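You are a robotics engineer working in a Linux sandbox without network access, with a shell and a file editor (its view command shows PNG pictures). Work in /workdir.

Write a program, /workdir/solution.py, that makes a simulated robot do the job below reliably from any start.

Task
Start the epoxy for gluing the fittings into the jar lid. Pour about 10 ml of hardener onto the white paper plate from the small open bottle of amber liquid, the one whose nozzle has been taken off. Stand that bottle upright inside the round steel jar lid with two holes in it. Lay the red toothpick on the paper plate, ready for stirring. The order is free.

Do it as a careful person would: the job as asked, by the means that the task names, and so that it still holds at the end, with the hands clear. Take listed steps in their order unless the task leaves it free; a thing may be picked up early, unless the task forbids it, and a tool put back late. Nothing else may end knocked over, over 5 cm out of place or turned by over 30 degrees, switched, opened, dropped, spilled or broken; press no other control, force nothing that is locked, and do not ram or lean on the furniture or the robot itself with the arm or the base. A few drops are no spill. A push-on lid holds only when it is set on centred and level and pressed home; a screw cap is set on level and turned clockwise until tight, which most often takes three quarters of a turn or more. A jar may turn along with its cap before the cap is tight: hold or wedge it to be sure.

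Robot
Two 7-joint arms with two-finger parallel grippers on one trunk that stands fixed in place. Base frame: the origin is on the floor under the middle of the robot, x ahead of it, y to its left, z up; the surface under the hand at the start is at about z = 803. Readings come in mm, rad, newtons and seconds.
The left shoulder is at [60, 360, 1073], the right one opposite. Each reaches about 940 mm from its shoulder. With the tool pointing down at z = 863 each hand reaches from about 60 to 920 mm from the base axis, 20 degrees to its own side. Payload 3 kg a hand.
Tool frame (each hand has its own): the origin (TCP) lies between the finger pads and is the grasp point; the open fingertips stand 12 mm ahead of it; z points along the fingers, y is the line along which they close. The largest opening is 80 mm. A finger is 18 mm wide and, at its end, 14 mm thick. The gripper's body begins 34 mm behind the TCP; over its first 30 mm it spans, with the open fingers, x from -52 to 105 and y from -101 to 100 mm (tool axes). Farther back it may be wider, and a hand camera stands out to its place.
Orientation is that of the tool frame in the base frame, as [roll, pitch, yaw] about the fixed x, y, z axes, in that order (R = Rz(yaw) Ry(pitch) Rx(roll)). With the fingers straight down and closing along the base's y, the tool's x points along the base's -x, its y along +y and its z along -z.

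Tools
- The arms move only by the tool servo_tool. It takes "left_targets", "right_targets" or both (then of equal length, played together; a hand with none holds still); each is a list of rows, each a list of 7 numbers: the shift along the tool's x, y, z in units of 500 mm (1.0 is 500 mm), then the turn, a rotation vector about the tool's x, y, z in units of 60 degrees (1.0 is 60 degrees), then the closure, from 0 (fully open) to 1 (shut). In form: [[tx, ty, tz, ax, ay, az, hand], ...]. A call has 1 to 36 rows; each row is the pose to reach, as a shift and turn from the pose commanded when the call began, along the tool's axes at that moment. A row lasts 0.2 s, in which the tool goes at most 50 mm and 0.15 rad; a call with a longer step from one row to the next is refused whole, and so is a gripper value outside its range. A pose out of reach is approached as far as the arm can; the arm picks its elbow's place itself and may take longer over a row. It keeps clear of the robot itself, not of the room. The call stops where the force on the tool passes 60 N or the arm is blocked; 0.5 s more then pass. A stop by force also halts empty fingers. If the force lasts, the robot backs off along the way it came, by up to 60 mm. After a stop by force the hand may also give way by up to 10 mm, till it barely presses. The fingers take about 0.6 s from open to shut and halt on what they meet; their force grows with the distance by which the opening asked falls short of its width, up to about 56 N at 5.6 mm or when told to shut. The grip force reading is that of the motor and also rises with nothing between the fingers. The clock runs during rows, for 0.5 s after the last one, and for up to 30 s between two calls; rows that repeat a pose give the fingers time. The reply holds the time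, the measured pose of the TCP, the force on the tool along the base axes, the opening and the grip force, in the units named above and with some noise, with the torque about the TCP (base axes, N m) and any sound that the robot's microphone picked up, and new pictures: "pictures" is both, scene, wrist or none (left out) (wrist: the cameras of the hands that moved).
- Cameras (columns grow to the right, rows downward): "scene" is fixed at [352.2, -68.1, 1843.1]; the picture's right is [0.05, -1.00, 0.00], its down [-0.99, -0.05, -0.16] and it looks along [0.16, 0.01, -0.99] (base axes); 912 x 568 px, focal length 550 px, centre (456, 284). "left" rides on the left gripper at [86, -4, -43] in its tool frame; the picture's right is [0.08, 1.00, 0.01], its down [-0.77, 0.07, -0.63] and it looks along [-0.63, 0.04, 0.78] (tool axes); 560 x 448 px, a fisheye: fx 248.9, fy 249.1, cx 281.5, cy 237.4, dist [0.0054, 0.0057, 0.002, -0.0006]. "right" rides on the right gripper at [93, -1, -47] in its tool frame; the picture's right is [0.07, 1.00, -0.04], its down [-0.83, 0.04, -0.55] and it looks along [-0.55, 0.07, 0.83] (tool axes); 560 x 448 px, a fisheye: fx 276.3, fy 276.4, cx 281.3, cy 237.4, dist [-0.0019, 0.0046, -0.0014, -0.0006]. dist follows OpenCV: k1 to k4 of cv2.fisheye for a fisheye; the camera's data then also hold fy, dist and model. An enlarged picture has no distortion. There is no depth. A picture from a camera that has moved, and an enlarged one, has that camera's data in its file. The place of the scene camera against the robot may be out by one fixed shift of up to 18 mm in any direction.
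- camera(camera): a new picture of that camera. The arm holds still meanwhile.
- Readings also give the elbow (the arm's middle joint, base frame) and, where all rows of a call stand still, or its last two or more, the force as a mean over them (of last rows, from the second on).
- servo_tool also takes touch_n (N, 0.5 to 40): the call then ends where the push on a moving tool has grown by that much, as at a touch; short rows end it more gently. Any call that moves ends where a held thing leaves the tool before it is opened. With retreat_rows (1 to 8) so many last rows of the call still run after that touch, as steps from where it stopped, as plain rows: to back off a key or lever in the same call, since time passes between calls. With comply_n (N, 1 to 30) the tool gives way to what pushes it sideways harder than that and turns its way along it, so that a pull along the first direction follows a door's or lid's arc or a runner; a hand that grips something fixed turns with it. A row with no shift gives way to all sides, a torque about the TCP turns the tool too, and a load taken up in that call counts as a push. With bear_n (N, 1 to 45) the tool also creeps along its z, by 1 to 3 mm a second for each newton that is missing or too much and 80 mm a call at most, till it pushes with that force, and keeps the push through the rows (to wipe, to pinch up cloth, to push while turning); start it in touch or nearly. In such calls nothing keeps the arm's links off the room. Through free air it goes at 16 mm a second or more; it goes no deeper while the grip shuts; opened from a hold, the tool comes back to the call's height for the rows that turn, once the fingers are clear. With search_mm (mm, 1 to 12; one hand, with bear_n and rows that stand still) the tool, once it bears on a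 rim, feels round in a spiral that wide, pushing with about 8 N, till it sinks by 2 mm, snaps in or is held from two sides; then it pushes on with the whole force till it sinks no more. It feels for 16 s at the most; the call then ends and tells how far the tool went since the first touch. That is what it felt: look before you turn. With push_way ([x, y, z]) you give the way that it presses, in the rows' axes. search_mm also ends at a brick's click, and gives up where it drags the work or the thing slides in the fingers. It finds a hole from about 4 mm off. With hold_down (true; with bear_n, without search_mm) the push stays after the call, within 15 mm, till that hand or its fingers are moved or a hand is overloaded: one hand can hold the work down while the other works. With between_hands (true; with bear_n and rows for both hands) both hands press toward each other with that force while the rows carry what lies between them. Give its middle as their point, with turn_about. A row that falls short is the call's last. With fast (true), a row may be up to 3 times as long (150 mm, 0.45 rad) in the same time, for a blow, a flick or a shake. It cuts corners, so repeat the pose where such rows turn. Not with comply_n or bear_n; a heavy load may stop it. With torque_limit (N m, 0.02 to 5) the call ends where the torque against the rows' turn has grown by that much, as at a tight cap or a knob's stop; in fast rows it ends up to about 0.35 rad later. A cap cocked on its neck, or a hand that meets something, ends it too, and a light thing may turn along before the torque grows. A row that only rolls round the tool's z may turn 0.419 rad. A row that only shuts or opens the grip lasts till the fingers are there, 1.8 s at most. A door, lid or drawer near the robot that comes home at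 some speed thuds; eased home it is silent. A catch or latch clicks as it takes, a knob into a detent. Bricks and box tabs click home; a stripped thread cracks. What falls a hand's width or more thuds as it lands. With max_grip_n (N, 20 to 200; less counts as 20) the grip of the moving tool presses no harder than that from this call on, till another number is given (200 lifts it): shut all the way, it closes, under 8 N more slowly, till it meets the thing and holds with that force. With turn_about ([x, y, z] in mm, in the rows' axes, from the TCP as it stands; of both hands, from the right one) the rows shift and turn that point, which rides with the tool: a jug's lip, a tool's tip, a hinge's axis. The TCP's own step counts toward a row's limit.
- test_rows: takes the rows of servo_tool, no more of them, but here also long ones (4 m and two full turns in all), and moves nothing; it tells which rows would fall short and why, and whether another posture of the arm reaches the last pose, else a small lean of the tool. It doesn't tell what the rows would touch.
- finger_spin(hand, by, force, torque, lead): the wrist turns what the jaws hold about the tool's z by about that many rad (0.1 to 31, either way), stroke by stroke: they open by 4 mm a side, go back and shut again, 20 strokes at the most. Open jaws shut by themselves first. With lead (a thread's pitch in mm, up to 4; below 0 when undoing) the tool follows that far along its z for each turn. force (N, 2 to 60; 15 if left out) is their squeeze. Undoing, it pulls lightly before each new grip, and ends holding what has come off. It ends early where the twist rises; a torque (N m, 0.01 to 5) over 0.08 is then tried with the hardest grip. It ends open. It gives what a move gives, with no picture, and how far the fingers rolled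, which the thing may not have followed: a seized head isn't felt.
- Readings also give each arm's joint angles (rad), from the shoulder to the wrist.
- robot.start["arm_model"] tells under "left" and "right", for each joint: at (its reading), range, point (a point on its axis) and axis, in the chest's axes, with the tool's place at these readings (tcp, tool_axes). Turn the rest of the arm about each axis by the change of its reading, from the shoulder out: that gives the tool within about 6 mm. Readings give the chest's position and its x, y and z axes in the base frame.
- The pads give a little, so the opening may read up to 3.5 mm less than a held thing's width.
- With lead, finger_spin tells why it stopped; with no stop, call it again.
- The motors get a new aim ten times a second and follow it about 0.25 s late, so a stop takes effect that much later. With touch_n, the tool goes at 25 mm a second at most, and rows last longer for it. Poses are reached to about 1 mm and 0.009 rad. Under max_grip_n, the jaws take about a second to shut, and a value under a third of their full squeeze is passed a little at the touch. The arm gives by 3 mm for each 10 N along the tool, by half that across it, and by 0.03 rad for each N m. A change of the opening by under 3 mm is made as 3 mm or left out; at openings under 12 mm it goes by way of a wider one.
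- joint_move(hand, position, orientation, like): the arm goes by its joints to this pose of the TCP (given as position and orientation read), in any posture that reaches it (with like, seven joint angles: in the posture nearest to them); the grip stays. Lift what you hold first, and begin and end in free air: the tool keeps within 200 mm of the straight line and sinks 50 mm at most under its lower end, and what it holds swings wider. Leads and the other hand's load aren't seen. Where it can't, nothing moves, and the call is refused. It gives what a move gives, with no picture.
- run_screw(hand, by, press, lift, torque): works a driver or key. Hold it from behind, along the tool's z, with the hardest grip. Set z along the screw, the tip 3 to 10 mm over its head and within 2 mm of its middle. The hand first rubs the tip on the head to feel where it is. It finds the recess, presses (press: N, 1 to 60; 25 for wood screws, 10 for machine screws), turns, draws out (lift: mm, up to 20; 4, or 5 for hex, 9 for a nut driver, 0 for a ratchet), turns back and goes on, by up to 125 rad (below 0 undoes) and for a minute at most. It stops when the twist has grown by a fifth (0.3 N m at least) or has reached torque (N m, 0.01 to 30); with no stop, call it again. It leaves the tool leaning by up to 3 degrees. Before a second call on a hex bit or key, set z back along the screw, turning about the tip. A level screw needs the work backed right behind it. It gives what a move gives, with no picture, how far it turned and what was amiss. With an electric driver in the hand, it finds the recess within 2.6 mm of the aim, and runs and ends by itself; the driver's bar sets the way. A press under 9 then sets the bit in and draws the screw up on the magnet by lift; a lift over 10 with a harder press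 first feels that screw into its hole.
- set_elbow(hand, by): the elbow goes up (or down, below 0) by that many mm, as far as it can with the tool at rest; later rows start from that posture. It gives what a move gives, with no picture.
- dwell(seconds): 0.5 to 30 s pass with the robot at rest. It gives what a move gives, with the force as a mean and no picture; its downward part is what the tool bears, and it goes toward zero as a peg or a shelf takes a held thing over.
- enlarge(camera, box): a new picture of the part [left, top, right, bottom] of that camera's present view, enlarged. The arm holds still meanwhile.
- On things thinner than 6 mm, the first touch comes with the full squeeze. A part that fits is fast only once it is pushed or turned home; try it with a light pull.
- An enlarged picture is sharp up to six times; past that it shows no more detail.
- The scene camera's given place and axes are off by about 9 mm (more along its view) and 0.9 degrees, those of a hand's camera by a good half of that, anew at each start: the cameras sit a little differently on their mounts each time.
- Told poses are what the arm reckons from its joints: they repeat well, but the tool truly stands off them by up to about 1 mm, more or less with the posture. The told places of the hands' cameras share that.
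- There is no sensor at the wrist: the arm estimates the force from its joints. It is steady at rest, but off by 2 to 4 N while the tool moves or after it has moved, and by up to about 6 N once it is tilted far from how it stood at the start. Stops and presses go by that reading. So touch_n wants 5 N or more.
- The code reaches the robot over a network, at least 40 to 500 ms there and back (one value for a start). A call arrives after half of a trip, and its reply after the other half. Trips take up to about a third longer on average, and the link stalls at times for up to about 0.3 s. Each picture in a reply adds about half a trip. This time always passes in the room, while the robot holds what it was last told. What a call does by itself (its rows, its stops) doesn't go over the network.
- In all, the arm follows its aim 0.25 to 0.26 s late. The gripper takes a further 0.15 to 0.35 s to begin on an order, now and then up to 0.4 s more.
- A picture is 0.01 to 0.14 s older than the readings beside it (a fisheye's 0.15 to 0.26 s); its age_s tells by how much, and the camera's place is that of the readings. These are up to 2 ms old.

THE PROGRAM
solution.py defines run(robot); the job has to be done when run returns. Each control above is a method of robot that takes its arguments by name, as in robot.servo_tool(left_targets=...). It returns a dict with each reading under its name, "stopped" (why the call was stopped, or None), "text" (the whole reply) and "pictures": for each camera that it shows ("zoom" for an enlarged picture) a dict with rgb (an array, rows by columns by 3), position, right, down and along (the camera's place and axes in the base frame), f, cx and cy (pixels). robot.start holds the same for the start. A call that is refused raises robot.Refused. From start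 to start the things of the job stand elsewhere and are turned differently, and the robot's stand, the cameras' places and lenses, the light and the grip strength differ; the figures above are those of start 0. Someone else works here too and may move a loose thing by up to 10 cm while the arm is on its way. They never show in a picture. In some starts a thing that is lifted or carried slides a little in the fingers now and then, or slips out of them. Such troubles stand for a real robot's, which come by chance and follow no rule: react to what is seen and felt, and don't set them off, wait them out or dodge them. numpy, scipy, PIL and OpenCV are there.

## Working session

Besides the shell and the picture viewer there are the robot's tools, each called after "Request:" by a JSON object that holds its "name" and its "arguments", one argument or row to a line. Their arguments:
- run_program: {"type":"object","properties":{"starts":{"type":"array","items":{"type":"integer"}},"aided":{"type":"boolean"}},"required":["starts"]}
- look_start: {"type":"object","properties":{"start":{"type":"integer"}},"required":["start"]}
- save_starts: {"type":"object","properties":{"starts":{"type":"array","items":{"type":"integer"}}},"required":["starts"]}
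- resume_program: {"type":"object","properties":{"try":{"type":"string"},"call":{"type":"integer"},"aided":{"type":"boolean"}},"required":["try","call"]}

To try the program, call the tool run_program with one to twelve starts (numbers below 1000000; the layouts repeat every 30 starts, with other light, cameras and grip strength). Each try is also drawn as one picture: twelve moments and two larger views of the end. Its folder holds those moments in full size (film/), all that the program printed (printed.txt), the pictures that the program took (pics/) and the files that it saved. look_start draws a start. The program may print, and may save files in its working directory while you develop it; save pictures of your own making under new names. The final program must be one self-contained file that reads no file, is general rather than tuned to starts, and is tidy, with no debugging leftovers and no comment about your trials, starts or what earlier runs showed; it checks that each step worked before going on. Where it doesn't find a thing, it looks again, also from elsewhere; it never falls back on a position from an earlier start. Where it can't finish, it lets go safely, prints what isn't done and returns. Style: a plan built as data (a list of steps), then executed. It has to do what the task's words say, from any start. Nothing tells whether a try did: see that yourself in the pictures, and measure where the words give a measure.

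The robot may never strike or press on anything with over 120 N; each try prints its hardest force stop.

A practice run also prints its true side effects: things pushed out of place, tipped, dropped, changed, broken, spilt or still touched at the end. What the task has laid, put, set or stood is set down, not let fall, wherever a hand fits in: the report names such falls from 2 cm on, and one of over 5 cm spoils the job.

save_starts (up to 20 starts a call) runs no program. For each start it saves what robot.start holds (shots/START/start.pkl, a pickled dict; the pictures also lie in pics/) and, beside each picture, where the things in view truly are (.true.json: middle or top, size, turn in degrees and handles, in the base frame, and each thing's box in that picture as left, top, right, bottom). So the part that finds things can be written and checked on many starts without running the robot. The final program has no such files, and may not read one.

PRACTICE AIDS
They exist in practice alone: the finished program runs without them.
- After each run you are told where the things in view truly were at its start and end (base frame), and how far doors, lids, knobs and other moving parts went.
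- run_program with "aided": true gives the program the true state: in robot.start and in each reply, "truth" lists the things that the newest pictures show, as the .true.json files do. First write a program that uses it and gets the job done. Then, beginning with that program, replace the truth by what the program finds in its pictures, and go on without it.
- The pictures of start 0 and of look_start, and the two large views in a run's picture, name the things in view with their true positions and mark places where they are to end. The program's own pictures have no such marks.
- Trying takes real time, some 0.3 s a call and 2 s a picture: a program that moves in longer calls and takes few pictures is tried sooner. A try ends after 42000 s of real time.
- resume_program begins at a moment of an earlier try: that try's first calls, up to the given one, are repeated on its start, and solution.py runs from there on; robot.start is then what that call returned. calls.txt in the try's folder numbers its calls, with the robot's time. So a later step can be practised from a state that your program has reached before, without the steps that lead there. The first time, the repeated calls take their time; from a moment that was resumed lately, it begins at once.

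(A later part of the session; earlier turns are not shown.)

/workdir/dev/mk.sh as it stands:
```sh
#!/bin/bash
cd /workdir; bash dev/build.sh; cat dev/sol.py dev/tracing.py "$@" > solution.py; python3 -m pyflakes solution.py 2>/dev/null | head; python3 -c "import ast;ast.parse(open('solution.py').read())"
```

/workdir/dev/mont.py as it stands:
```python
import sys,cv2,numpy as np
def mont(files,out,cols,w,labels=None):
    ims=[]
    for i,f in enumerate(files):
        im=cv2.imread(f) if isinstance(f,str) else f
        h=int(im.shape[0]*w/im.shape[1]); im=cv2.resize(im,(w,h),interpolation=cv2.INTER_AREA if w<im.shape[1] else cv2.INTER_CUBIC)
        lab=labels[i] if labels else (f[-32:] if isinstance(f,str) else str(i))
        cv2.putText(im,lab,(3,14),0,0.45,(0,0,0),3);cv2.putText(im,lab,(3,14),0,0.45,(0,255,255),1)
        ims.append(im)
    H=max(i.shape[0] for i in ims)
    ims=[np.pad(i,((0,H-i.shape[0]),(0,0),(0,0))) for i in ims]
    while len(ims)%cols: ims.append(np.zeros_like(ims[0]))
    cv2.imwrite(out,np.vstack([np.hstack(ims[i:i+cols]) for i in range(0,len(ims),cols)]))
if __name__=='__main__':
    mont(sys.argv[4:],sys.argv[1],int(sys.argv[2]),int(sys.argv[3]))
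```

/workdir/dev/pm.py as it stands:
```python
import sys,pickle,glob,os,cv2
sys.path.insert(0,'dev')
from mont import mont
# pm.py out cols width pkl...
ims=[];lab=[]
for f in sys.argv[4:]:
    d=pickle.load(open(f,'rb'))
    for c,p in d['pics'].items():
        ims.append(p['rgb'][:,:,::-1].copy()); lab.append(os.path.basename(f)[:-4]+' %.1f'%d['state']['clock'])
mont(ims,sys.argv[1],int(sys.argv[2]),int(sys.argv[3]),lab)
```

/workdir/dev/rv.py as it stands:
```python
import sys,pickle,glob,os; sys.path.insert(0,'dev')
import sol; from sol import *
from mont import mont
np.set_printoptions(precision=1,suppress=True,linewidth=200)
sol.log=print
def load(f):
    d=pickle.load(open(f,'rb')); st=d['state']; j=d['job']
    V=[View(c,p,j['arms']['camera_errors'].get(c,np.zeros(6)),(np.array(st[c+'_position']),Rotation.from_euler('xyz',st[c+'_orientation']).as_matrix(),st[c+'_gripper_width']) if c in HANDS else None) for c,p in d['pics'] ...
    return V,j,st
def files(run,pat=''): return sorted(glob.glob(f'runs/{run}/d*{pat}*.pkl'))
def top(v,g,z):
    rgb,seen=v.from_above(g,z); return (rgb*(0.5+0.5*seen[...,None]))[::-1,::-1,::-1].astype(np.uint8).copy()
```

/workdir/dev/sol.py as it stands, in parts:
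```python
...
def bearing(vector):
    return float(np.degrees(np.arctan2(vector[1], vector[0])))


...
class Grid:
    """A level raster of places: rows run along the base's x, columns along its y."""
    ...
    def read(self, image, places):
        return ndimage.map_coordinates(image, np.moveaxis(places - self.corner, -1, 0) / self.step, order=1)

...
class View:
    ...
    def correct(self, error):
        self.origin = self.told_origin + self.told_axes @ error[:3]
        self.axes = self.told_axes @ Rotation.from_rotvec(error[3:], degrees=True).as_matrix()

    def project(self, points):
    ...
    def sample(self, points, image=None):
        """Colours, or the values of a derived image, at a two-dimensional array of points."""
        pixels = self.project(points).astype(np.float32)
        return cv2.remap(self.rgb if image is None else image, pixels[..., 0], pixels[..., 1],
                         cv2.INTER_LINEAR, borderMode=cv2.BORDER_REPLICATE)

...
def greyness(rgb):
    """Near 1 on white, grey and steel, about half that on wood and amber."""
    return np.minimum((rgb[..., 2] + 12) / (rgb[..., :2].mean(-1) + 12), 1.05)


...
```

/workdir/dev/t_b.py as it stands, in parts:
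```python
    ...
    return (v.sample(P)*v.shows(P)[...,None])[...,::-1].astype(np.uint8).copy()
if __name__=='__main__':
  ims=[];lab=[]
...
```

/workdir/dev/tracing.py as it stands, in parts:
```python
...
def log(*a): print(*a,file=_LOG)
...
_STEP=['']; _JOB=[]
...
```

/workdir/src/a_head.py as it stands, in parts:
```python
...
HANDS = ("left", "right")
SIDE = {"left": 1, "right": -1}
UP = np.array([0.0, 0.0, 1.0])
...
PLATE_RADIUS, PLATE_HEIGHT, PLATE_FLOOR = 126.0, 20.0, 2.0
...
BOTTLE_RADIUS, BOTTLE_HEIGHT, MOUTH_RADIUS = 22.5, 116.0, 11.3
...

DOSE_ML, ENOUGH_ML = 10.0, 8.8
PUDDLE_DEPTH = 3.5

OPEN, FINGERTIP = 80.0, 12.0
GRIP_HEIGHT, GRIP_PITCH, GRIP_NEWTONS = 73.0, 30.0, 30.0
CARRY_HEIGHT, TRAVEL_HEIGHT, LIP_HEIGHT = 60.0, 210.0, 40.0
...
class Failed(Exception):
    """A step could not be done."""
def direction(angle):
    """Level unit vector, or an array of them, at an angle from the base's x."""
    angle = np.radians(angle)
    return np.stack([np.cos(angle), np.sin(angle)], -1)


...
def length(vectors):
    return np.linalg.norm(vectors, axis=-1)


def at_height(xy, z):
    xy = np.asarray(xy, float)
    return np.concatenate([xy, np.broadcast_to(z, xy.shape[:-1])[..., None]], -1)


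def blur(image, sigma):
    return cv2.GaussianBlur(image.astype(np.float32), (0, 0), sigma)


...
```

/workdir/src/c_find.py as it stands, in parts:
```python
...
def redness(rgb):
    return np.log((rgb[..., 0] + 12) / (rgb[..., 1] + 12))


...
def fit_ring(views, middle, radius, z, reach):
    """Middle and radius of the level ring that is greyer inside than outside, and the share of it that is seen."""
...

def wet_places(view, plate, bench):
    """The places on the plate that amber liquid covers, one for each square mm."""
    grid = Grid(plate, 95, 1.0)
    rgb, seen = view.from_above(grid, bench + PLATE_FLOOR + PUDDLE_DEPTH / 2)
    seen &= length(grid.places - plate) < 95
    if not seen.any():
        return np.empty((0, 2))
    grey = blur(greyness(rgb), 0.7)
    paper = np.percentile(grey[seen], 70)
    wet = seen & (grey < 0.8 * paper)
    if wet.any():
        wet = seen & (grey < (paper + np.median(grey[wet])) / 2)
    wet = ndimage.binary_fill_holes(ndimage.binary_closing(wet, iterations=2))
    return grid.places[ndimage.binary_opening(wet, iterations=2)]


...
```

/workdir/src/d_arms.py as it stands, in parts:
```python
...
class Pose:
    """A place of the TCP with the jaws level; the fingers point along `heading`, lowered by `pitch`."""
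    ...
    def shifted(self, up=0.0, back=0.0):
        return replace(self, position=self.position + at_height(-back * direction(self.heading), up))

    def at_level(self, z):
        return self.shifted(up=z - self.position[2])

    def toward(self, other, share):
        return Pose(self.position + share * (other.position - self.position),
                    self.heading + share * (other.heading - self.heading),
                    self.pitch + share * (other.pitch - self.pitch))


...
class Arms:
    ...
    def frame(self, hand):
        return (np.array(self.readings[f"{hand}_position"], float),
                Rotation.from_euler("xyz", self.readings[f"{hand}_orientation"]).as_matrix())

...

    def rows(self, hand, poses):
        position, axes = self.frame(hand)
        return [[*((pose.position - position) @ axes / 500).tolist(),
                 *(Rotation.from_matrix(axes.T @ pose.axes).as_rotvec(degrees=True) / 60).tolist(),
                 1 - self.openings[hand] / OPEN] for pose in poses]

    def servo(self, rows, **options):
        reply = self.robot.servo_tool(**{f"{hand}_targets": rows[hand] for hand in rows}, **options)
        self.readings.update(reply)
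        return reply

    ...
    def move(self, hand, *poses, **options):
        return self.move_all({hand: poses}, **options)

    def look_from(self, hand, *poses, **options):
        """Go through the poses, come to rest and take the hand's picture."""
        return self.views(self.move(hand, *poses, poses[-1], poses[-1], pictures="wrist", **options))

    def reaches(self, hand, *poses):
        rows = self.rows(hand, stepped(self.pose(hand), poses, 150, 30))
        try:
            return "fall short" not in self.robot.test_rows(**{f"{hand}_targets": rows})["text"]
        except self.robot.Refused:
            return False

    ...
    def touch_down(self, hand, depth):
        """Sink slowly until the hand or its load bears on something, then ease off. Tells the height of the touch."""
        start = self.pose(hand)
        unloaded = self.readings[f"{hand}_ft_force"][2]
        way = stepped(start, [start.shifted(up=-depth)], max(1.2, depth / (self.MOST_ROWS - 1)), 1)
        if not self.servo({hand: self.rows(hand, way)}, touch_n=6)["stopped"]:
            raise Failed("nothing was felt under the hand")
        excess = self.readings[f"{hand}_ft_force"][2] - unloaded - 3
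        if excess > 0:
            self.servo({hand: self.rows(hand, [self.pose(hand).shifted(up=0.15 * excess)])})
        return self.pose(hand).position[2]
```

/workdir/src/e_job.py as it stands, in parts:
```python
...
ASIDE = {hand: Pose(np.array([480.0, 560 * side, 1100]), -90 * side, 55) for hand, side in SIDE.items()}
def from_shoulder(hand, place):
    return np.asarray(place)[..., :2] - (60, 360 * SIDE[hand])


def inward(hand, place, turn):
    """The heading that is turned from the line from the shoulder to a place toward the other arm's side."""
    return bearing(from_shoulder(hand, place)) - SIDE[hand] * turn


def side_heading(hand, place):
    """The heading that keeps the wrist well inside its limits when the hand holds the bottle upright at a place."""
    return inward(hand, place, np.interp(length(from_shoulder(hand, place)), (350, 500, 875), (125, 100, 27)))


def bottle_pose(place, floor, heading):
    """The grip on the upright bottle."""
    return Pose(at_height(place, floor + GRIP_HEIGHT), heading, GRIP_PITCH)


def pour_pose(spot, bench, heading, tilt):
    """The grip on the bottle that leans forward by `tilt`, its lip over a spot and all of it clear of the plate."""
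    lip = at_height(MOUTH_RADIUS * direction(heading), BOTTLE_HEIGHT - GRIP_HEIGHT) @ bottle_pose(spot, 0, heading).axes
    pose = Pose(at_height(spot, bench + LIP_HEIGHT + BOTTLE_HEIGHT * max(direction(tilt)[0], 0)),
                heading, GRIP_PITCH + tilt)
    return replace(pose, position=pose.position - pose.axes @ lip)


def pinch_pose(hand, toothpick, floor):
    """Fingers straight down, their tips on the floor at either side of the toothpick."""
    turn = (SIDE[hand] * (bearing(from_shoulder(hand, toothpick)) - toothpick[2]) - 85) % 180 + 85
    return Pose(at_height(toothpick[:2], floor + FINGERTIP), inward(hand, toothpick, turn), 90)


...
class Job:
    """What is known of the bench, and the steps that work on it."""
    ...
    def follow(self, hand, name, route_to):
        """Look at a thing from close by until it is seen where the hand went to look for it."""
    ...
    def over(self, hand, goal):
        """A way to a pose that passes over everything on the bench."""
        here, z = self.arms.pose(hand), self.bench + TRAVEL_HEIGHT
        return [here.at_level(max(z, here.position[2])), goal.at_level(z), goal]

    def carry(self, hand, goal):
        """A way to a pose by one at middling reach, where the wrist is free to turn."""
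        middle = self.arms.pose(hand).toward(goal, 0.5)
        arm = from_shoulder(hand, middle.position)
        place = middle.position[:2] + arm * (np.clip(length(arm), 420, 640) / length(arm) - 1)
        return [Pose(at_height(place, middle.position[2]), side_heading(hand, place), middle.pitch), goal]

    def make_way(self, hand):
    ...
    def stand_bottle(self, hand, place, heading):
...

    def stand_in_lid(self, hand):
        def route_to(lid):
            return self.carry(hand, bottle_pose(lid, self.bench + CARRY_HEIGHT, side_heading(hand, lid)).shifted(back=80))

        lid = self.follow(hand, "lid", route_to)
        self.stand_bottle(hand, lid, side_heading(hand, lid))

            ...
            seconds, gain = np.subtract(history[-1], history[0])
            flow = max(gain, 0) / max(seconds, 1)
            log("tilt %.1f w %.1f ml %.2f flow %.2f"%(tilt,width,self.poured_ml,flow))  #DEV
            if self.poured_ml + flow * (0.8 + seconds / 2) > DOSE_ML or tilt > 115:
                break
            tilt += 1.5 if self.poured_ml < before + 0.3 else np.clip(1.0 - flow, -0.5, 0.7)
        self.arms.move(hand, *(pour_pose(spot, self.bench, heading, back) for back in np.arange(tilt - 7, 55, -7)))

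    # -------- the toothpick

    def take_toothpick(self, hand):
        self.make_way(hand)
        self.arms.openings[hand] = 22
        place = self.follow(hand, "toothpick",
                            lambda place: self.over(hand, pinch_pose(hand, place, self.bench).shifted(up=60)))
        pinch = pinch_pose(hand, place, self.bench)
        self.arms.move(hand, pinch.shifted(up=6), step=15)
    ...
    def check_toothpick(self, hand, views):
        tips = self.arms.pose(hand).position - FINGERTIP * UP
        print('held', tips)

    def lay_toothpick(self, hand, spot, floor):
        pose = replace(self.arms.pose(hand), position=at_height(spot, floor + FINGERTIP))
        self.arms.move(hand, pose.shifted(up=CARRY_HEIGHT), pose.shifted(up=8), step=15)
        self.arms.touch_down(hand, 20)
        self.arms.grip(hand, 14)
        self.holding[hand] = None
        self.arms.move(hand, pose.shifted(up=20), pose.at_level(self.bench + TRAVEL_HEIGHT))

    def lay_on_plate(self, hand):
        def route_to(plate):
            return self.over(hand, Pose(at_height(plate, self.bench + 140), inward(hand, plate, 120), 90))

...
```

```bash
cd /workdir; python3 - <<'E'
s=open('src/e_job.py').read()
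a=s.index('def pour_pose'); b=s.index('def pinch_pose')
s=s[:a]+'''class Pouring(NamedTuple):
    """Where the bottle's lip is held, and the headings of the upright and of the pouring bottle."""
    spot: np.ndarray
    bench: float
    upright: float
    heading: float

    def pose(self, tilt):
        """The grip on the bottle that leans forward by `tilt`, all of it clear of the plate."""
        upright = bottle_pose(self.spot, 0, 0)
        lip = np.array([MOUTH_RADIUS, 0, BOTTLE_HEIGHT - GRIP_HEIGHT]) @ upright.axes
        pose = Pose(at_height(self.spot, self.bench + LIP_HEIGHT + BOTTLE_HEIGHT * max(direction(tilt)[0], 0)),
                    np.interp(tilt, (0, DRY_TILT), (self.upright, self.heading)), upright.pitch + tilt)
        return replace(pose, position=pose.position - pose.axes @ lip)

    def sweep(self, first, last):
        return [self.pose(tilt) for tilt in np.linspace(first, last, int(abs(last - first) / 7) + 2)[1:]]


'''+s[b:]
a=s.index('    def stand_in_lid'); b=s.index('    # -------- the toothpick')
s=s[:a]+'''    def carry_to(self, hand, name, short):
        """Carry the upright bottle to a little short of a thing, from where the hand's camera sees all of it."""
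        def route_to(place):
            above = bottle_pose(place, self.bench + CARRY_HEIGHT, side_heading(hand, place))
            return self.carry(hand, above.shifted(back=short))

        return self.follow(hand, name, route_to)

    def stand_in_lid(self, hand):
        lid = self.carry_to(hand, "lid", 80)
        self.stand_bottle(hand, lid, side_heading(hand, lid))

    # -------- pouring

    def pour(self, hand):
        for _ in range(4):
            plate = self.carry_to(hand, "plate", 120)
            pouring = self.plan_pouring(hand, plate)
            if self.measure_puddle(hand, pouring.sweep(0, DRY_TILT)) and self.poured_ml < ENOUGH_ML:
                self.trickle(hand, pouring)
                self.measure_puddle(hand, [pouring.pose(DRY_TILT)] * 10)
            self.arms.move(hand, *pouring.sweep(DRY_TILT, 20))
            if self.poured_ml >= ENOUGH_ML:
                return
        raise Failed("too little is on the plate")

    def plan_pouring(self, hand, plate):
        """Pour toward the near side of the plate, with a heading at which the arm can lean the bottle all the way."""
        arm = from_shoulder(hand, plate)
        for offset, turn in product((np.clip(length(arm) - 760, 25, 45), 55, 70), (100, 90, 120)):
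            spot = plate - offset * arm / length(arm)
            pouring = Pouring(spot, self.bench, side_heading(hand, spot), inward(hand, spot, turn))
            if self.arms.reaches(hand, *pouring.sweep(0, 100)):
                return pouring
        raise Failed(f"the {hand} hand can't pour on the plate")

    def measure_puddle(self, hand, poses):
        """Measure the puddle from the last of the poses; false if the plate has left its place."""
        views = self.arms.look_from(hand, *poses)
        plate, _, share = fit_ring(views, self.places["plate"], PLATE_RADIUS, self.bench + PLATE_HEIGHT, 12)
        log('ring', plate, _, share)  #DEV
        if share < 0.25 or length(plate - self.places["plate"]) > 12:
            return False
        self.poured_ml = len(wet_places(views[0], plate, self.bench)) * PUDDLE_DEPTH / 1000
        return True

    def trickle(self, hand, pouring):
        """Lean the bottle for a thin, steady stream and right it when the puddle is about to hold the dose."""
        tilt, change, before, history = 76.0, 1.5, self.poured_ml, []
        self.arms.move(hand, *pouring.sweep(DRY_TILT, tilt))
        for _ in range(80):
            view, = self.arms.nudge(hand, pouring.pose(tilt), pouring.pose(tilt + change))
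            tilt += change
            wet = wet_places(view, self.places["plate"], self.bench) - pouring.spot
            across = wet[wet @ direction(pouring.heading) > -10] @ direction(pouring.heading + 90)
            width = np.ptp(across) + 1 if len(across) else 0.0
            self.poured_ml = np.pi / 4 * width ** 2 * FRESH_DEPTH / 1000
            history = history[-2:] + [(self.arms.readings["clock"], self.poured_ml)]
            seconds, gain = np.subtract(history[-1], history[0])
            flow = max(gain, 0) / max(seconds, 1)
            log("tilt %.1f w %.1f ml %.2f flow %.2f"%(tilt,width,self.poured_ml,flow))  #DEV
            if self.poured_ml + flow * (0.8 + seconds / 2) > DOSE_ML or tilt > 110:
                break
            change = 1.5 if self.poured_ml < before + 0.3 else np.clip(1.0 - flow, -0.5, 0.7)
        self.arms.move(hand, *pouring.sweep(tilt, DRY_TILT))

'''+s[b:]
s=s.replace('''        tips = self.arms.pose(hand).position - FINGERTIP * UP
        print('held', tips)
''','''        log('held', pinched_redness(views[0]))  #DEV
        if pinched_redness(views[0]) < 0.1:
            self.holding[hand] = None
            raise Failed("the toothpick is not in the fingers")
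''')
s=s.replace('''        return [here.at_level(max(z, here.position[2])), goal.at_level(z), goal]
''','''        return [here if here.position[2] > z else drawn_in(hand, here.at_level(z)), drawn_in(hand, goal.at_level(z)), goal]
''').replace('''def side_heading(''','''def drawn_in(hand, pose, reach=730):
    """The pose, brought toward the shoulder if it is farther out than this."""
    arm = from_shoulder(hand, pose.position)
    return replace(pose, position=pose.position + at_height(arm * min(reach / length(arm) - 1, 0), 0.0))


def side_heading(''').replace('''        middle = self.arms.pose(hand).toward(goal, 0.5)
        arm = from_shoulder(hand, middle.position)
        place = middle.position[:2] + arm * (np.clip(length(arm), 420, 640) / length(arm) - 1)
        return [Pose(at_height(place, middle.position[2]), side_heading(hand, place), middle.pitch), goal]
''','''        middle = self.arms.pose(hand).toward(goal, 0.5)
        return [replace(middle, heading=side_heading(hand, middle.position), pitch=goal.pitch), goal]
''').replace("A way to a pose by one at middling reach, where the wrist is free to turn.","A straight way to a pose for the upright bottle, on which the wrist stays at ease.").replace("pose.shifted(up=20), pose.at_level(self.bench + TRAVEL_HEIGHT))","pose.shifted(up=40), drawn_in(hand, pose.at_level(self.bench + TRAVEL_HEIGHT)))").replace("Pose(at_height(plate, self.bench + 140), inward(hand, plate, 120), 90))","drawn_in(hand, Pose(at_height(plate, self.bench + 140), inward(hand, plate, 120), 90)))")
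open('src/e_job.py','w').write(s)
s=open('src/d_arms.py').read()
s=s.replace('''    def rows(self, hand, poses):
        position, axes = self.frame(hand)
''','''    def rows(self, hand, poses, start=None):
        position, axes = self.frame(hand) if start is None else (start.position, start.axes)
''').replace('''    def reaches(''','''    def nudge(self, hand, start, goal):
        """Change the hand's pose by the small difference between two poses and take its picture."""
        reply = self.servo({hand: self.rows(hand, [goal], start)}, pictures="wrist")
        if reply["stopped"]:
            raise Failed(f"the move was stopped: {reply['stopped']}")
        return self.views(reply)

    def reaches(''')
a=s.index('        excess = '); s=s[:a]+"\n\n"
s=s.replace('''        unloaded = self.readings[f"{hand}_ft_force"][2]\n''','').replace("something, then ease off. Tells the height of the touch.","something.")
open('src/d_arms.py','w').write(s)
s=open('src/c_find.py').read()
s=s.replace('''def wet_places''','''def pinched_redness(view):
    """How clearly a red line sticks out from the shut fingertips toward the camera."""
    tcp, axes, _ = view.hand
    patch = at_height(Grid((18, 0), np.array([6, 7]), 0.5).places, FINGERTIP - 1)
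    red = blur(redness(view.sample(tcp + patch @ axes.T)), 1)
    return np.percentile(red.max(1) - np.median(red, 1), 70)


def wet_places''')
open('src/c_find.py','w').write(s)
s=open('src/a_head.py').read()
s=s.replace("PUDDLE_DEPTH = 3.5\n","FRESH_DEPTH, PUDDLE_DEPTH = 3.7, 2.9\nDRY_TILT = 60.0\n").replace("10.0, 8.8","10.0, 8.0")
open('src/a_head.py','w').write(s)
E
cat > dev/x_level.py <<'E'

# ======== dev: liquid level seen by the other hand before and after the pour
def _level(job,hand,tag,wait):
    A=job.arms; other=HANDS[1-HANDS.index(hand)]; p=np.array([520.,0]); here=A.pose(hand)
    _STEP.append(tag)
    up=bottle_pose(p,job.bench+100,-90*SIDE[hand])
    A.move(hand,*job.carry(hand,up))
    v,=A.look_from(other,Pose(np.array([520,190*SIDE[other],job.bench+145]),-90*SIDE[other],15))
    if wait: A.robot.dwell(seconds=wait)
    uv=v.project(at_height(p,job.bench+160))
    A.robot.enlarge(camera=other,box=[int(uv[0]-55),int(max(0,uv[1]-55)),int(uv[0]+55),int(max(0,uv[1]-55)+110)])
    A.move(other,ASIDE[other]); _STEP.pop()
_pour=Job.pour
def pour(job,hand):
    _level(job,hand,'levelA',0); _pour(job,hand); _level(job,hand,'levelB',8)
Job.pour=pour
E
bash dev/mk.sh dev/x_level.py
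```

```text
(no output)
```

Request:
{"name": "run_program", "arguments": {
  "starts": [4,15,12,1]
}}

```text
start 4: the program ran to its end; ended at 142 s after 66 calls; force stops 0; side effects: none; picture: runs/016_start4/film.png
truly, at the start (base frame, mm): epoxy hardener bottle middle [533.0, 94.0, 854.0], turned -161.0 degrees; paper plate middle [747.0, 64.0, 806.0], turned -103.0 degrees; steel jar lid middle [534.0, -290.0, 811.0], turned 177.0 degrees; red toothpick middle [711.0, 242.0, 797.0], turned 129.0 degrees; hardener tip cap middle [527.0, 327.0, 808.0], turned -85.0 degrees; hardener nozzle middle [525.0, 348.0, 817.0], turned -85.0 degrees; blue shop towel middle [787.0, -242.0, 808.0], its own corners [[720.0, -188.0, 799.0], [717.0, -200.0, 805.0], [703.0, -211.0, 806.0], [721.0, -188.0, 814.0]], 29% lying open; wooden mixing stick middle [777.0, -105.0, 797.0], turned 17.0 degrees; wooden mixing stick middle [822.0, -134.0, 797.0], turned 3.0 degrees; blue toothpick middle [612.0, 395.0, 797.0], turned -103.0 degrees
truly, at the end (base frame, mm): 
truly, parts that move: red valve lever turns from 90 (shut) to 0 (open) degrees: 24 at the start, 24 to 24 on the way, 24 at the end

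start 15: the program ran to its end; ended at 98 s after 38 calls; force stops 0; side effects: none; picture: runs/016_start15/film.png
truly, at the start (base frame, mm): epoxy hardener bottle middle [420.0, 154.0, 856.0], turned 80.0 degrees; paper plate middle [481.0, -447.0, 808.0], turned -94.0 degrees; steel jar lid middle [747.0, 1.0, 813.0], turned 9.0 degrees; red toothpick middle [548.0, 7.0, 799.0], turned -144.0 degrees; hardener tip cap middle [538.0, 259.0, 810.0], turned -87.0 degrees; hardener nozzle middle [538.0, 280.0, 819.0], turned -87.0 degrees; blue toothpick middle [647.0, 311.0, 799.0], turned -41.0 degrees; blue shop towel middle [770.0, -321.0, 810.0], its own corners [[706.0, -264.0, 801.0], [702.0, -276.0, 806.0], [687.0, -287.0, 808.0], [706.0, -264.0, 816.0]], 29% lying open
truly, at the end (base frame, mm): 
truly, parts that move: red valve lever turns from 90 (shut) to 0 (open) degrees: 24 at the start, 24 to 24 on the way, 24 at the end
pour failed: too little is on the plate
Not done: pour, stand, lay

start 12: the program ran to its end; ended at 149 s after 67 calls; force stops 0; side effects: none; picture: runs/016_start12/film.png
truly, at the start (base frame, mm): 
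truly, at the end (base frame, mm): 
truly, parts that move: red valve lever turns from 90 (shut) to 0 (open) degrees: 24 at the start, 24 to 24 on the way, 24 at the end

start 1: the program ran to its end; ended at 138 s after 61 calls; force stops 0; side effects: toothpick was dropped, not set down; red toothpick was let fall 11 cm into its place; picture: runs/016_start1/film.png
truly, at the start (base frame, mm): epoxy hardener bottle middle [453.0, 290.0, 848.0], turned 122.0 degrees; paper plate middle [795.0, -20.0, 800.0], turned -75.0 degrees; steel jar lid middle [460.0, -373.0, 805.0], turned 4.0 degrees; hardener nozzle middle [589.0, 302.0, 811.0], turned -91.0 degrees; hardener tip cap middle [589.0, 281.0, 802.0], turned -91.0 degrees; blue shop towel middle [787.0, -312.0, 802.0], its own corners [[726.0, -251.0, 793.0], [722.0, -262.0, 799.0], [707.0, -273.0, 800.0], [727.0, -251.0, 808.0]], 29% lying open; wooden mixing stick middle [818.0, -202.0, 791.0], turned 0.0 degrees; wooden mixing stick middle [833.0, -176.0, 791.0], turned 2.0 degrees; green toothpick middle [686.0, 448.0, 791.0], turned -70.0 degrees; blue toothpick middle [768.0, 369.0, 791.0], turned -38.0 degrees; brass ball valve middle [816.0, 270.0, 799.0], turned -91.0 degrees; red valve lever middle [828.0, 257.0, 803.0], turned to 24.0 degrees (shut 90.0, open 0.0)
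truly, at the end (base frame, mm): epoxy hardener bottle middle [459.0, -374.0, 850.0], turned 129.0 degrees; paper plate middle [795.0, -20.0, 800.0], turned -75.0 degrees; steel jar lid middle [460.0, -373.0, 805.0], turned 4.0 degrees; red toothpick middle [789.0, 11.0, 792.0], turned -27.0 degrees; resin tip cap middle [975.0, -8.0, 930.0], turned -78.0 degrees; resin nozzle middle [975.0, -8.0, 916.0], turned -78.0 degrees; epoxy resin bottle middle [975.0, -8.0, 848.0], turned -78.0 degrees; wooden mixing stick middle [833.0, -176.0, 791.0], turned 2.0 degrees; wooden mixing stick middle [818.0, -202.0, 791.0], turned 0.0 degrees; red valve lever middle [828.0, 257.0, 803.0], turned to 24.0 degrees (shut 90.0, open 0.0); air hose coupler middle [916.0, 247.0, 801.0], turned -149.0 degrees; brass ball valve middle [816.0, 270.0, 799.0], turned -91.0 degrees; small mixing cup middle [1010.0, -158.0, 817.0], turned -90.0 degrees; vacuum gauge middle [1024.0, 187.0, 809.0], turned -157.0 degrees; blue shop towel middle [787.0, -312.0, 802.0], its own corners [[726.0, -251.0, 793.0], [722.0, -262.0, 799.0], [707.0, -273.0, 800.0], [727.0, -251.0, 808.0]], 29% lying open; hardener tip cap middle [589.0, 281.0, 802.0], turned -91.0 degrees
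truly, parts that move: red valve lever turns from 90 (shut) to 0 (open) degrees: 24 at the start, 24 to 24 on the way, 24 at the end
lay_on_plate failed: the left hand fell short of its aim
let_go failed: the left hand fell short of its aim
Not done: lay
```

```bash
cd /workdir; for s in 4 12 1; do echo == $s; grep -E "^(tilt|ring|= measure|held|pour|take_|pass|stand_in|lay_on)" runs/016_start$s/log.txt | grep -v "w 0.0" | tr '\n' ';'; echo; done;  grep -E "^(ring|= find)" runs/016_start15/log.txt | tr '\n' ';'; echo; sed -n '/^take_toothpick/,/^survey/p' runs/016_start4/log.txt | cut -c1-170; sed -n '/^lay_on/,$p' runs/016_start1/log.txt | cut -c1-300 | sed 's/q\[[^]]*\]//g'
```

```text
== 4
take_bottle left;pour left;ring [746.   64.1] 123.32318294456692 0.49166666666666664;= measure_puddle True ml 0.00;tilt 89.5 w 12.4 ml 0.45 flow 0.26;tilt 90.2 w 20.2 ml 1.18 flow 0.69;tilt 90.5 w 27.9 ml 2.26 flow 1.14;tilt 90.4 w 31.5 ml 2.89 flow 1.00;tilt 90.4 w 31.3 ml 2.84 flow 0.34;tilt 91.0 w 34.8 ml 3.53 flow 0.40;tilt 91.6 w 40.9 ml 4.87 flow 1.27;tilt 91.4 w 44.0 ml 5.63 flow 1.31;tilt 91.0 w 46.8 ml 6.37 flow 0.88;tilt 91.2 w 48.5 ml 6.83 flow 0.71;tilt 91.5 w 51.2 ml 7.62 flow 0.79;tilt 91.7 w 55.1 ml 8.82 flow 1.24;ring [746.   63.9] 123.33840473561999 0.49166666666666664;= measure_puddle True ml 9.15;stand_in_lid left;take_toothpick left;held 0.83354867;lay_on_plate left;
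== 12
take_bottle left;pour left;ring [491.3 -71.8] 123.37605013078323 0.44166666666666665;= measure_puddle True ml 0.00;tilt 88.0 w 14.6 ml 0.62 flow 0.36;tilt 88.6 w 21.9 ml 1.40 flow 0.75;tilt 88.9 w 28.9 ml 2.43 flow 1.01;tilt 88.9 w 30.6 ml 2.73 flow 0.74;tilt 89.1 w 30.6 ml 2.73 flow 0.18;tilt 89.8 w 35.4 ml 3.64 flow 0.54;tilt 90.3 w 42.3 ml 5.19 flow 1.37;tilt 89.9 w 45.5 ml 6.03 flow 1.32;tilt 89.6 w 49.1 ml 7.02 flow 1.01;tilt 89.6 w 49.4 ml 7.09 flow 0.59;tilt 90.7 w 52.3 ml 7.94 flow 0.47;tilt 91.2 w 56.7 ml 9.34 flow 1.33;ring [492.2 -72.1] 123.7686492915451 0.425;= measure_puddle True ml 10.42;stand_in_lid left;take_toothpick left;held 0.89083844;lay_on_plate left;
== 1
take_bottle right;pour right;ring [791.9 -17.8] 121.29356482224924 0.36666666666666664;= measure_puddle True ml 0.00;tilt 89.5 w 13.7 ml 0.55 flow 0.30;tilt 90.2 w 21.2 ml 1.31 flow 0.67;tilt 90.5 w 26.8 ml 2.09 flow 0.86;tilt 90.7 w 31.5 ml 2.88 flow 0.92;tilt 90.8 w 31.5 ml 2.88 flow 0.47;tilt 91.3 w 35.1 ml 3.58 flow 0.39;tilt 91.9 w 39.6 ml 4.55 flow 0.93;tilt 92.0 w 42.8 ml 5.32 flow 1.03;tilt 91.9 w 42.6 ml 5.28 flow 0.43;tilt 92.5 w 45.4 ml 5.99 flow 0.37;tilt 93.1 w 49.3 ml 7.05 flow 0.98;tilt 93.2 w 52.6 ml 8.04 flow 1.21;ring [791.5 -17.5] 121.04530926930451 0.36666666666666664;= measure_puddle True ml 9.45;stand_in_lid right;take_toothpick left;held 0.77646446;lay_on_plate left;lay_on_plate FAILED Failed('the left hand fell short of its aim');
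= find [ 481.3 -442.2];= find [742.9  -1.1];= find [421. 152.];= find [548.2   6.9  36.4];= find [421. 154.];= find [ 481.6 -448. ];ring [ 480.6 -444.9] 119.56547855046587 0.21666666666666667;= find [ 482.2 -448.2];ring [ 481.7 -445.7] 119.863842258383 0.225;= find [ 482.  -448.6];ring [ 480.8 -445.2] 119.98675671859245 0.225;= find [ 481.5 -448.1];ring [ 480.7 -444.8] 119.68705649144762 0.21666666666666667;= find [ 481.3 -442.2];= find [743.   -1.8];= find [ 597.5 -600. ];= find [548.1   6.9  36.6];
take_toothpick left
   #51 servo_tool t=103.8 (486) rx1 [479.9, -560.3, 1100.3] F[0.7, 0.8, -1.8] w80.1 g0.0 q[-0.33, -0.059, -0.312, 2.068, 0.466, 1.532, 0.822] 
   #52 servo_tool t=109.8 (489) lx27 [712.4, 242.0, 868.3] F[-1.6, 0.8, -0.6] w22.3 g0.1 q[-0.012, 0.604, 0.211, 1.763, -0.162, 0.789, -0.625] 
find toothpick
= find [711.6 242.4 -51.4]
   #53 servo_tool t=111.3 (490) lx4 [711.1, 242.5, 814.6] F[-1.4, 1.1, 1.2] w22.3 g0.1 q[0.009, 0.702, 0.185, 1.754, -0.19, 0.703, -0.599] 
   #54 servo_tool t=113.7 (492) lx15 [711.0, 242.6, 808.7] F[-0.2, 2.0, 0.3] w22.3 g0.0 q[0.01, 0.714, 0.183, 1.751, -0.192, 0.698, -0.599] stopped in row 9 (left hand): 
   #55 servo_tool t=115.2 (493) lx3 [711.0, 242.6, 808.7] F[-0.2, 2.0, 0.2] w1.0 g27.9 q[0.01, 0.712, 0.183, 1.751, -0.192, 0.698, -0.599] 
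   #56 servo_tool t=117.4 (496) lx8 [711.8, 242.4, 868.8] F[-0.6, 0.6, 0.1] w1.0 g28.1 q[-0.005, 0.604, 0.204, 1.761, -0.168, 0.796, -0.613] 
check_toothpick left
held 0.83354867
= check_toothpick 
= take_toothpick 
lay_on_plate left
   #57 servo_tool t=122.0 (501) lx20 [730.3, 72.2, 937.1] F[-0.5, 0.0, 1.0] w1.0 g27.5 q[0.368, 0.7, 0.047, 1.386, -0.028, 1.056, 1.054] 
find plate
= find [746.1  63.3]
   #58 servo_tool t=123.5 (502) lx3 [783.5, 32.4, 908.7] F[-1.4, 1.2, 0.4] w1.0 g28.0 q[0.424, 1.052, 0.002, 0.838, -0.002, 1.25, 1.306] 
lay_toothpick left [783.   32.6] 798.7164633403687
   #59 servo_tool t=125.5 (504) lx7 [782.8, 32.8, 820.2] F[-1.3, 0.7, 0.7] w1.0 g27.9 q[0.424, 1.173, 0.0, 0.848, 0.0, 1.119, 1.306] 
   #60 servo_tool t=128.6 (508) lx17 [783.2, 33.1, 809.8] F[-0.1, 0.3, 0.7] w1.0 g28.6 q[0.426, 1.21, -0.002, 0.806, 0.0, 1.134, 1.306] stopped in row 13 (left hand): the
   #61 servo_tool t=130.2 (509) lx3 [783.1, 33.1, 809.8] F[-0.4, 0.5, 0.7] w13.9 g0.0 q[0.426, 1.208, -0.002, 0.806, 0.0, 1.134, 1.306] 
   #62 servo_tool t=132.2 (510) lx7 [724.0, 59.5, 1005.9] F[0.3, 0.2, -0.2] w13.9 g0.1 q[0.429, 0.632, -0.007, 1.319, 0.003, 1.187, 1.304] 
= lay_toothpick 
= lay_on_plate 
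survey
lay_on_plate left
   #58 servo_tool t=132.8 (539) lx19 [709.3, 23.0, 931.3] F[-1.1, 1.4, -2.2] w0.7 g47.0  
find plate
= find [789.8 -19.4]
   #59 servo_tool t=135.4 (542) lx13 [787.4, 12.7, 912.2] F[0.6, 1.2, 0.3] w0.7 g46.8   | left hand out of reach, approached as far as the arm can row 9 (row 9: the arm is stretched; short by 5.0 mm and 0.052 rad)
lay_on_plate FAILED Failed('the left hand fell short of its aim')
let_go
   #60 servo_tool t=137.4 (543) lx3 [787.1, 12.3, 912.9] F[0.1, 1.0, -0.8] w79.6 g0.0   | heard thud
   #61 servo_tool t=138.4 (544) lx3 [785.4, 13.0, 942.6] F[-0.6, 1.0, -1.1] w79.6 g0.1   | left hand out of reach, approached as far as the arm can row 2 (row 2: the arm is stretched; short by 30.0 mm and 0.0 rad)
let_go FAILED Failed('the left hand fell short of its aim')
```

```bash
cd /workdir; cat > dev/t_lev.py <<'E'
from rv import *
ims=[];lab=[]
for run in sys.argv[1:]:
  for tag in('levelA','levelB'):
    fs=files(run,tag)
    if not fs: continue
    V,j,st=load(fs[-1]); ims.append(V[0].rgb[...,::-1].astype(np.uint8).copy()); lab.append(run+tag)
mont(ims,'view/a.png',4,400,lab)
E
python3 dev/t_lev.py 016_start4 016_start12 016_start1
```

```text
(no output)
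```

View /workdir/view/a.png

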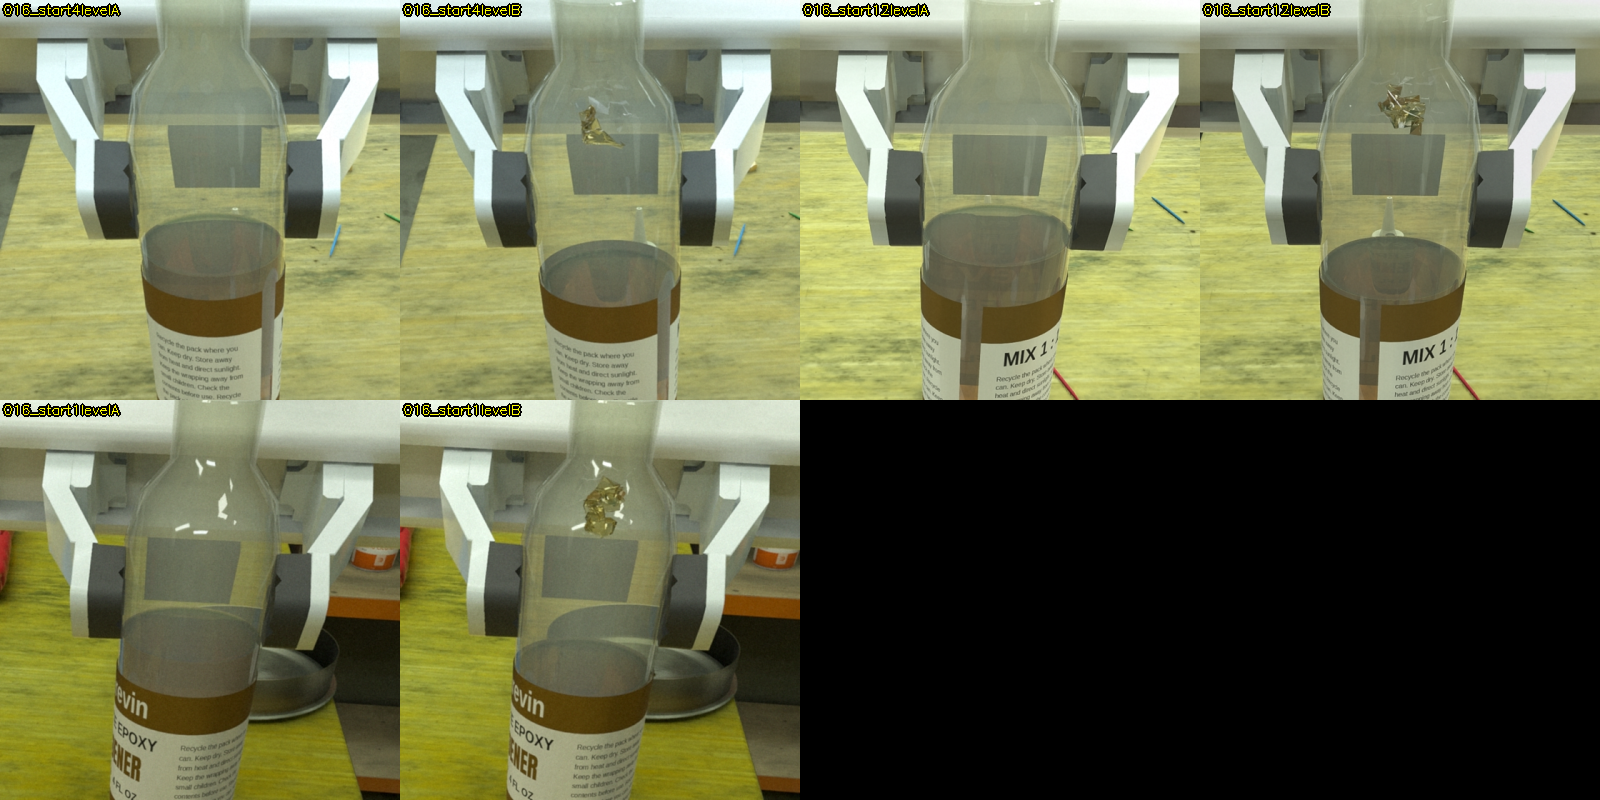

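```bash
cd /workdir; cat > dev/t_lev.py <<'E'
from rv import *
import re
def level(f):
    V,j,st=load(f); v=V[0]; hand=[h for h in HANDS if j['holding'][h]=='bottle'][0]; other=HANDS[1-HANDS.index(hand)]
    v.correct(j['arms']['camera_errors'][other])
    tcp=np.array(st[hand+'_position']); floor=tcp[2]-GRIP_HEIGHT; m=tcp[:2]
    hs=np.arange(78,36,-.1); fa=bearing(v.origin[:2]-m); out=[]
    for r,ang in((22.5,np.arange(-40,40.1,1)),(21.4,180-np.arange(-40,40.1,1))):
        P=at_height(np.broadcast_to(m+r*direction(fa+ang),(len(hs),len(ang),2)),floor+hs[:,None]); out.append(v.sample(P))
    def edge(im,lo,hi,feat):
        g=ndimage.gaussian_filter1d(feat(im[:,20:61]),3,axis=0,order=1); p=np.median(g,1)*((hs>lo)&(hs<hi)); return hs[p.argmax()]
    band=edge(out[0],45,58,lambda im:redness(im)-greyness(im))
    lev=edge(out[1],42,71.5,lambda im:greyness(im)-0.5*np.log(im.mean(-1)))
    im=np.hstack(out)[...,::-1].astype(np.uint8).copy()
    for x,h in((0,band),(140,lev)): y=int((78-h)*10); cv2.line(im,(x,y),(x+22,y),(0,0,255),1)
    return lev-band+54.5,band,im
if __name__=='__main__':
  ims=[];lab=[]
  for run in sys.argv[1:]:
    run=os.path.basename(run)
    if not files(run,'levelB'): continue
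    a,b=[level(files(run,t)[-1]) for t in('levelA','levelB')]
    L=open(f'runs/{run}/log.txt').read()
    print(run,'level %.1f -> %.1f (band %.1f %.1f)  ml %.2f'%(a[0],b[0],a[1],b[1],(a[0]-b[0])*1.44),'|',re.findall(r'tilt.*',L)[-1],'|',re.findall(r'= measure_puddle.*',L)[-1][-8:])
    ims+=[a[2],b[2]]; lab+=[run[4:],'']
  mont(ims,'view/a.png',12,110,lab)
E
python3 dev/t_lev.py 016_start4 016_start12 016_start1; cp view/a.png view/b.png;  python3 dev/pm.py view/a.png 4 400 $(ls runs/016_start15/*measure*.pkl | head -1) $(ls runs/016_start1/*measure*.pkl | tail -1) $(ls runs/016_start4/*measure*.pkl | tail -1) runs/016_start4/d*_stand_in_lid.pkl runs/016_start4/d*take_bottle.pkl runs/016_start4/d*toothpick.pkl runs/016_start4/d*lay_on*.pkl runs/016_start1/d*lay_on*.pkl runs/016_start1/d*take_bottle.pkl
```

```text
016_start4 level 61.1 -> 55.4 (band 50.7 50.5)  ml 8.21 | tilt 91.7 w 55.1 ml 8.82 flow 1.24 |  ml 9.15
016_start12 level 63.0 -> 56.3 (band 51.2 51.3)  ml 9.65 | tilt 91.2 w 56.7 ml 9.34 flow 1.33 | ml 10.42
016_start1 level 63.7 -> 53.9 (band 52.3 52.3)  ml 14.11 | tilt 93.2 w 52.6 ml 8.04 flow 1.21 |  ml 9.45
```

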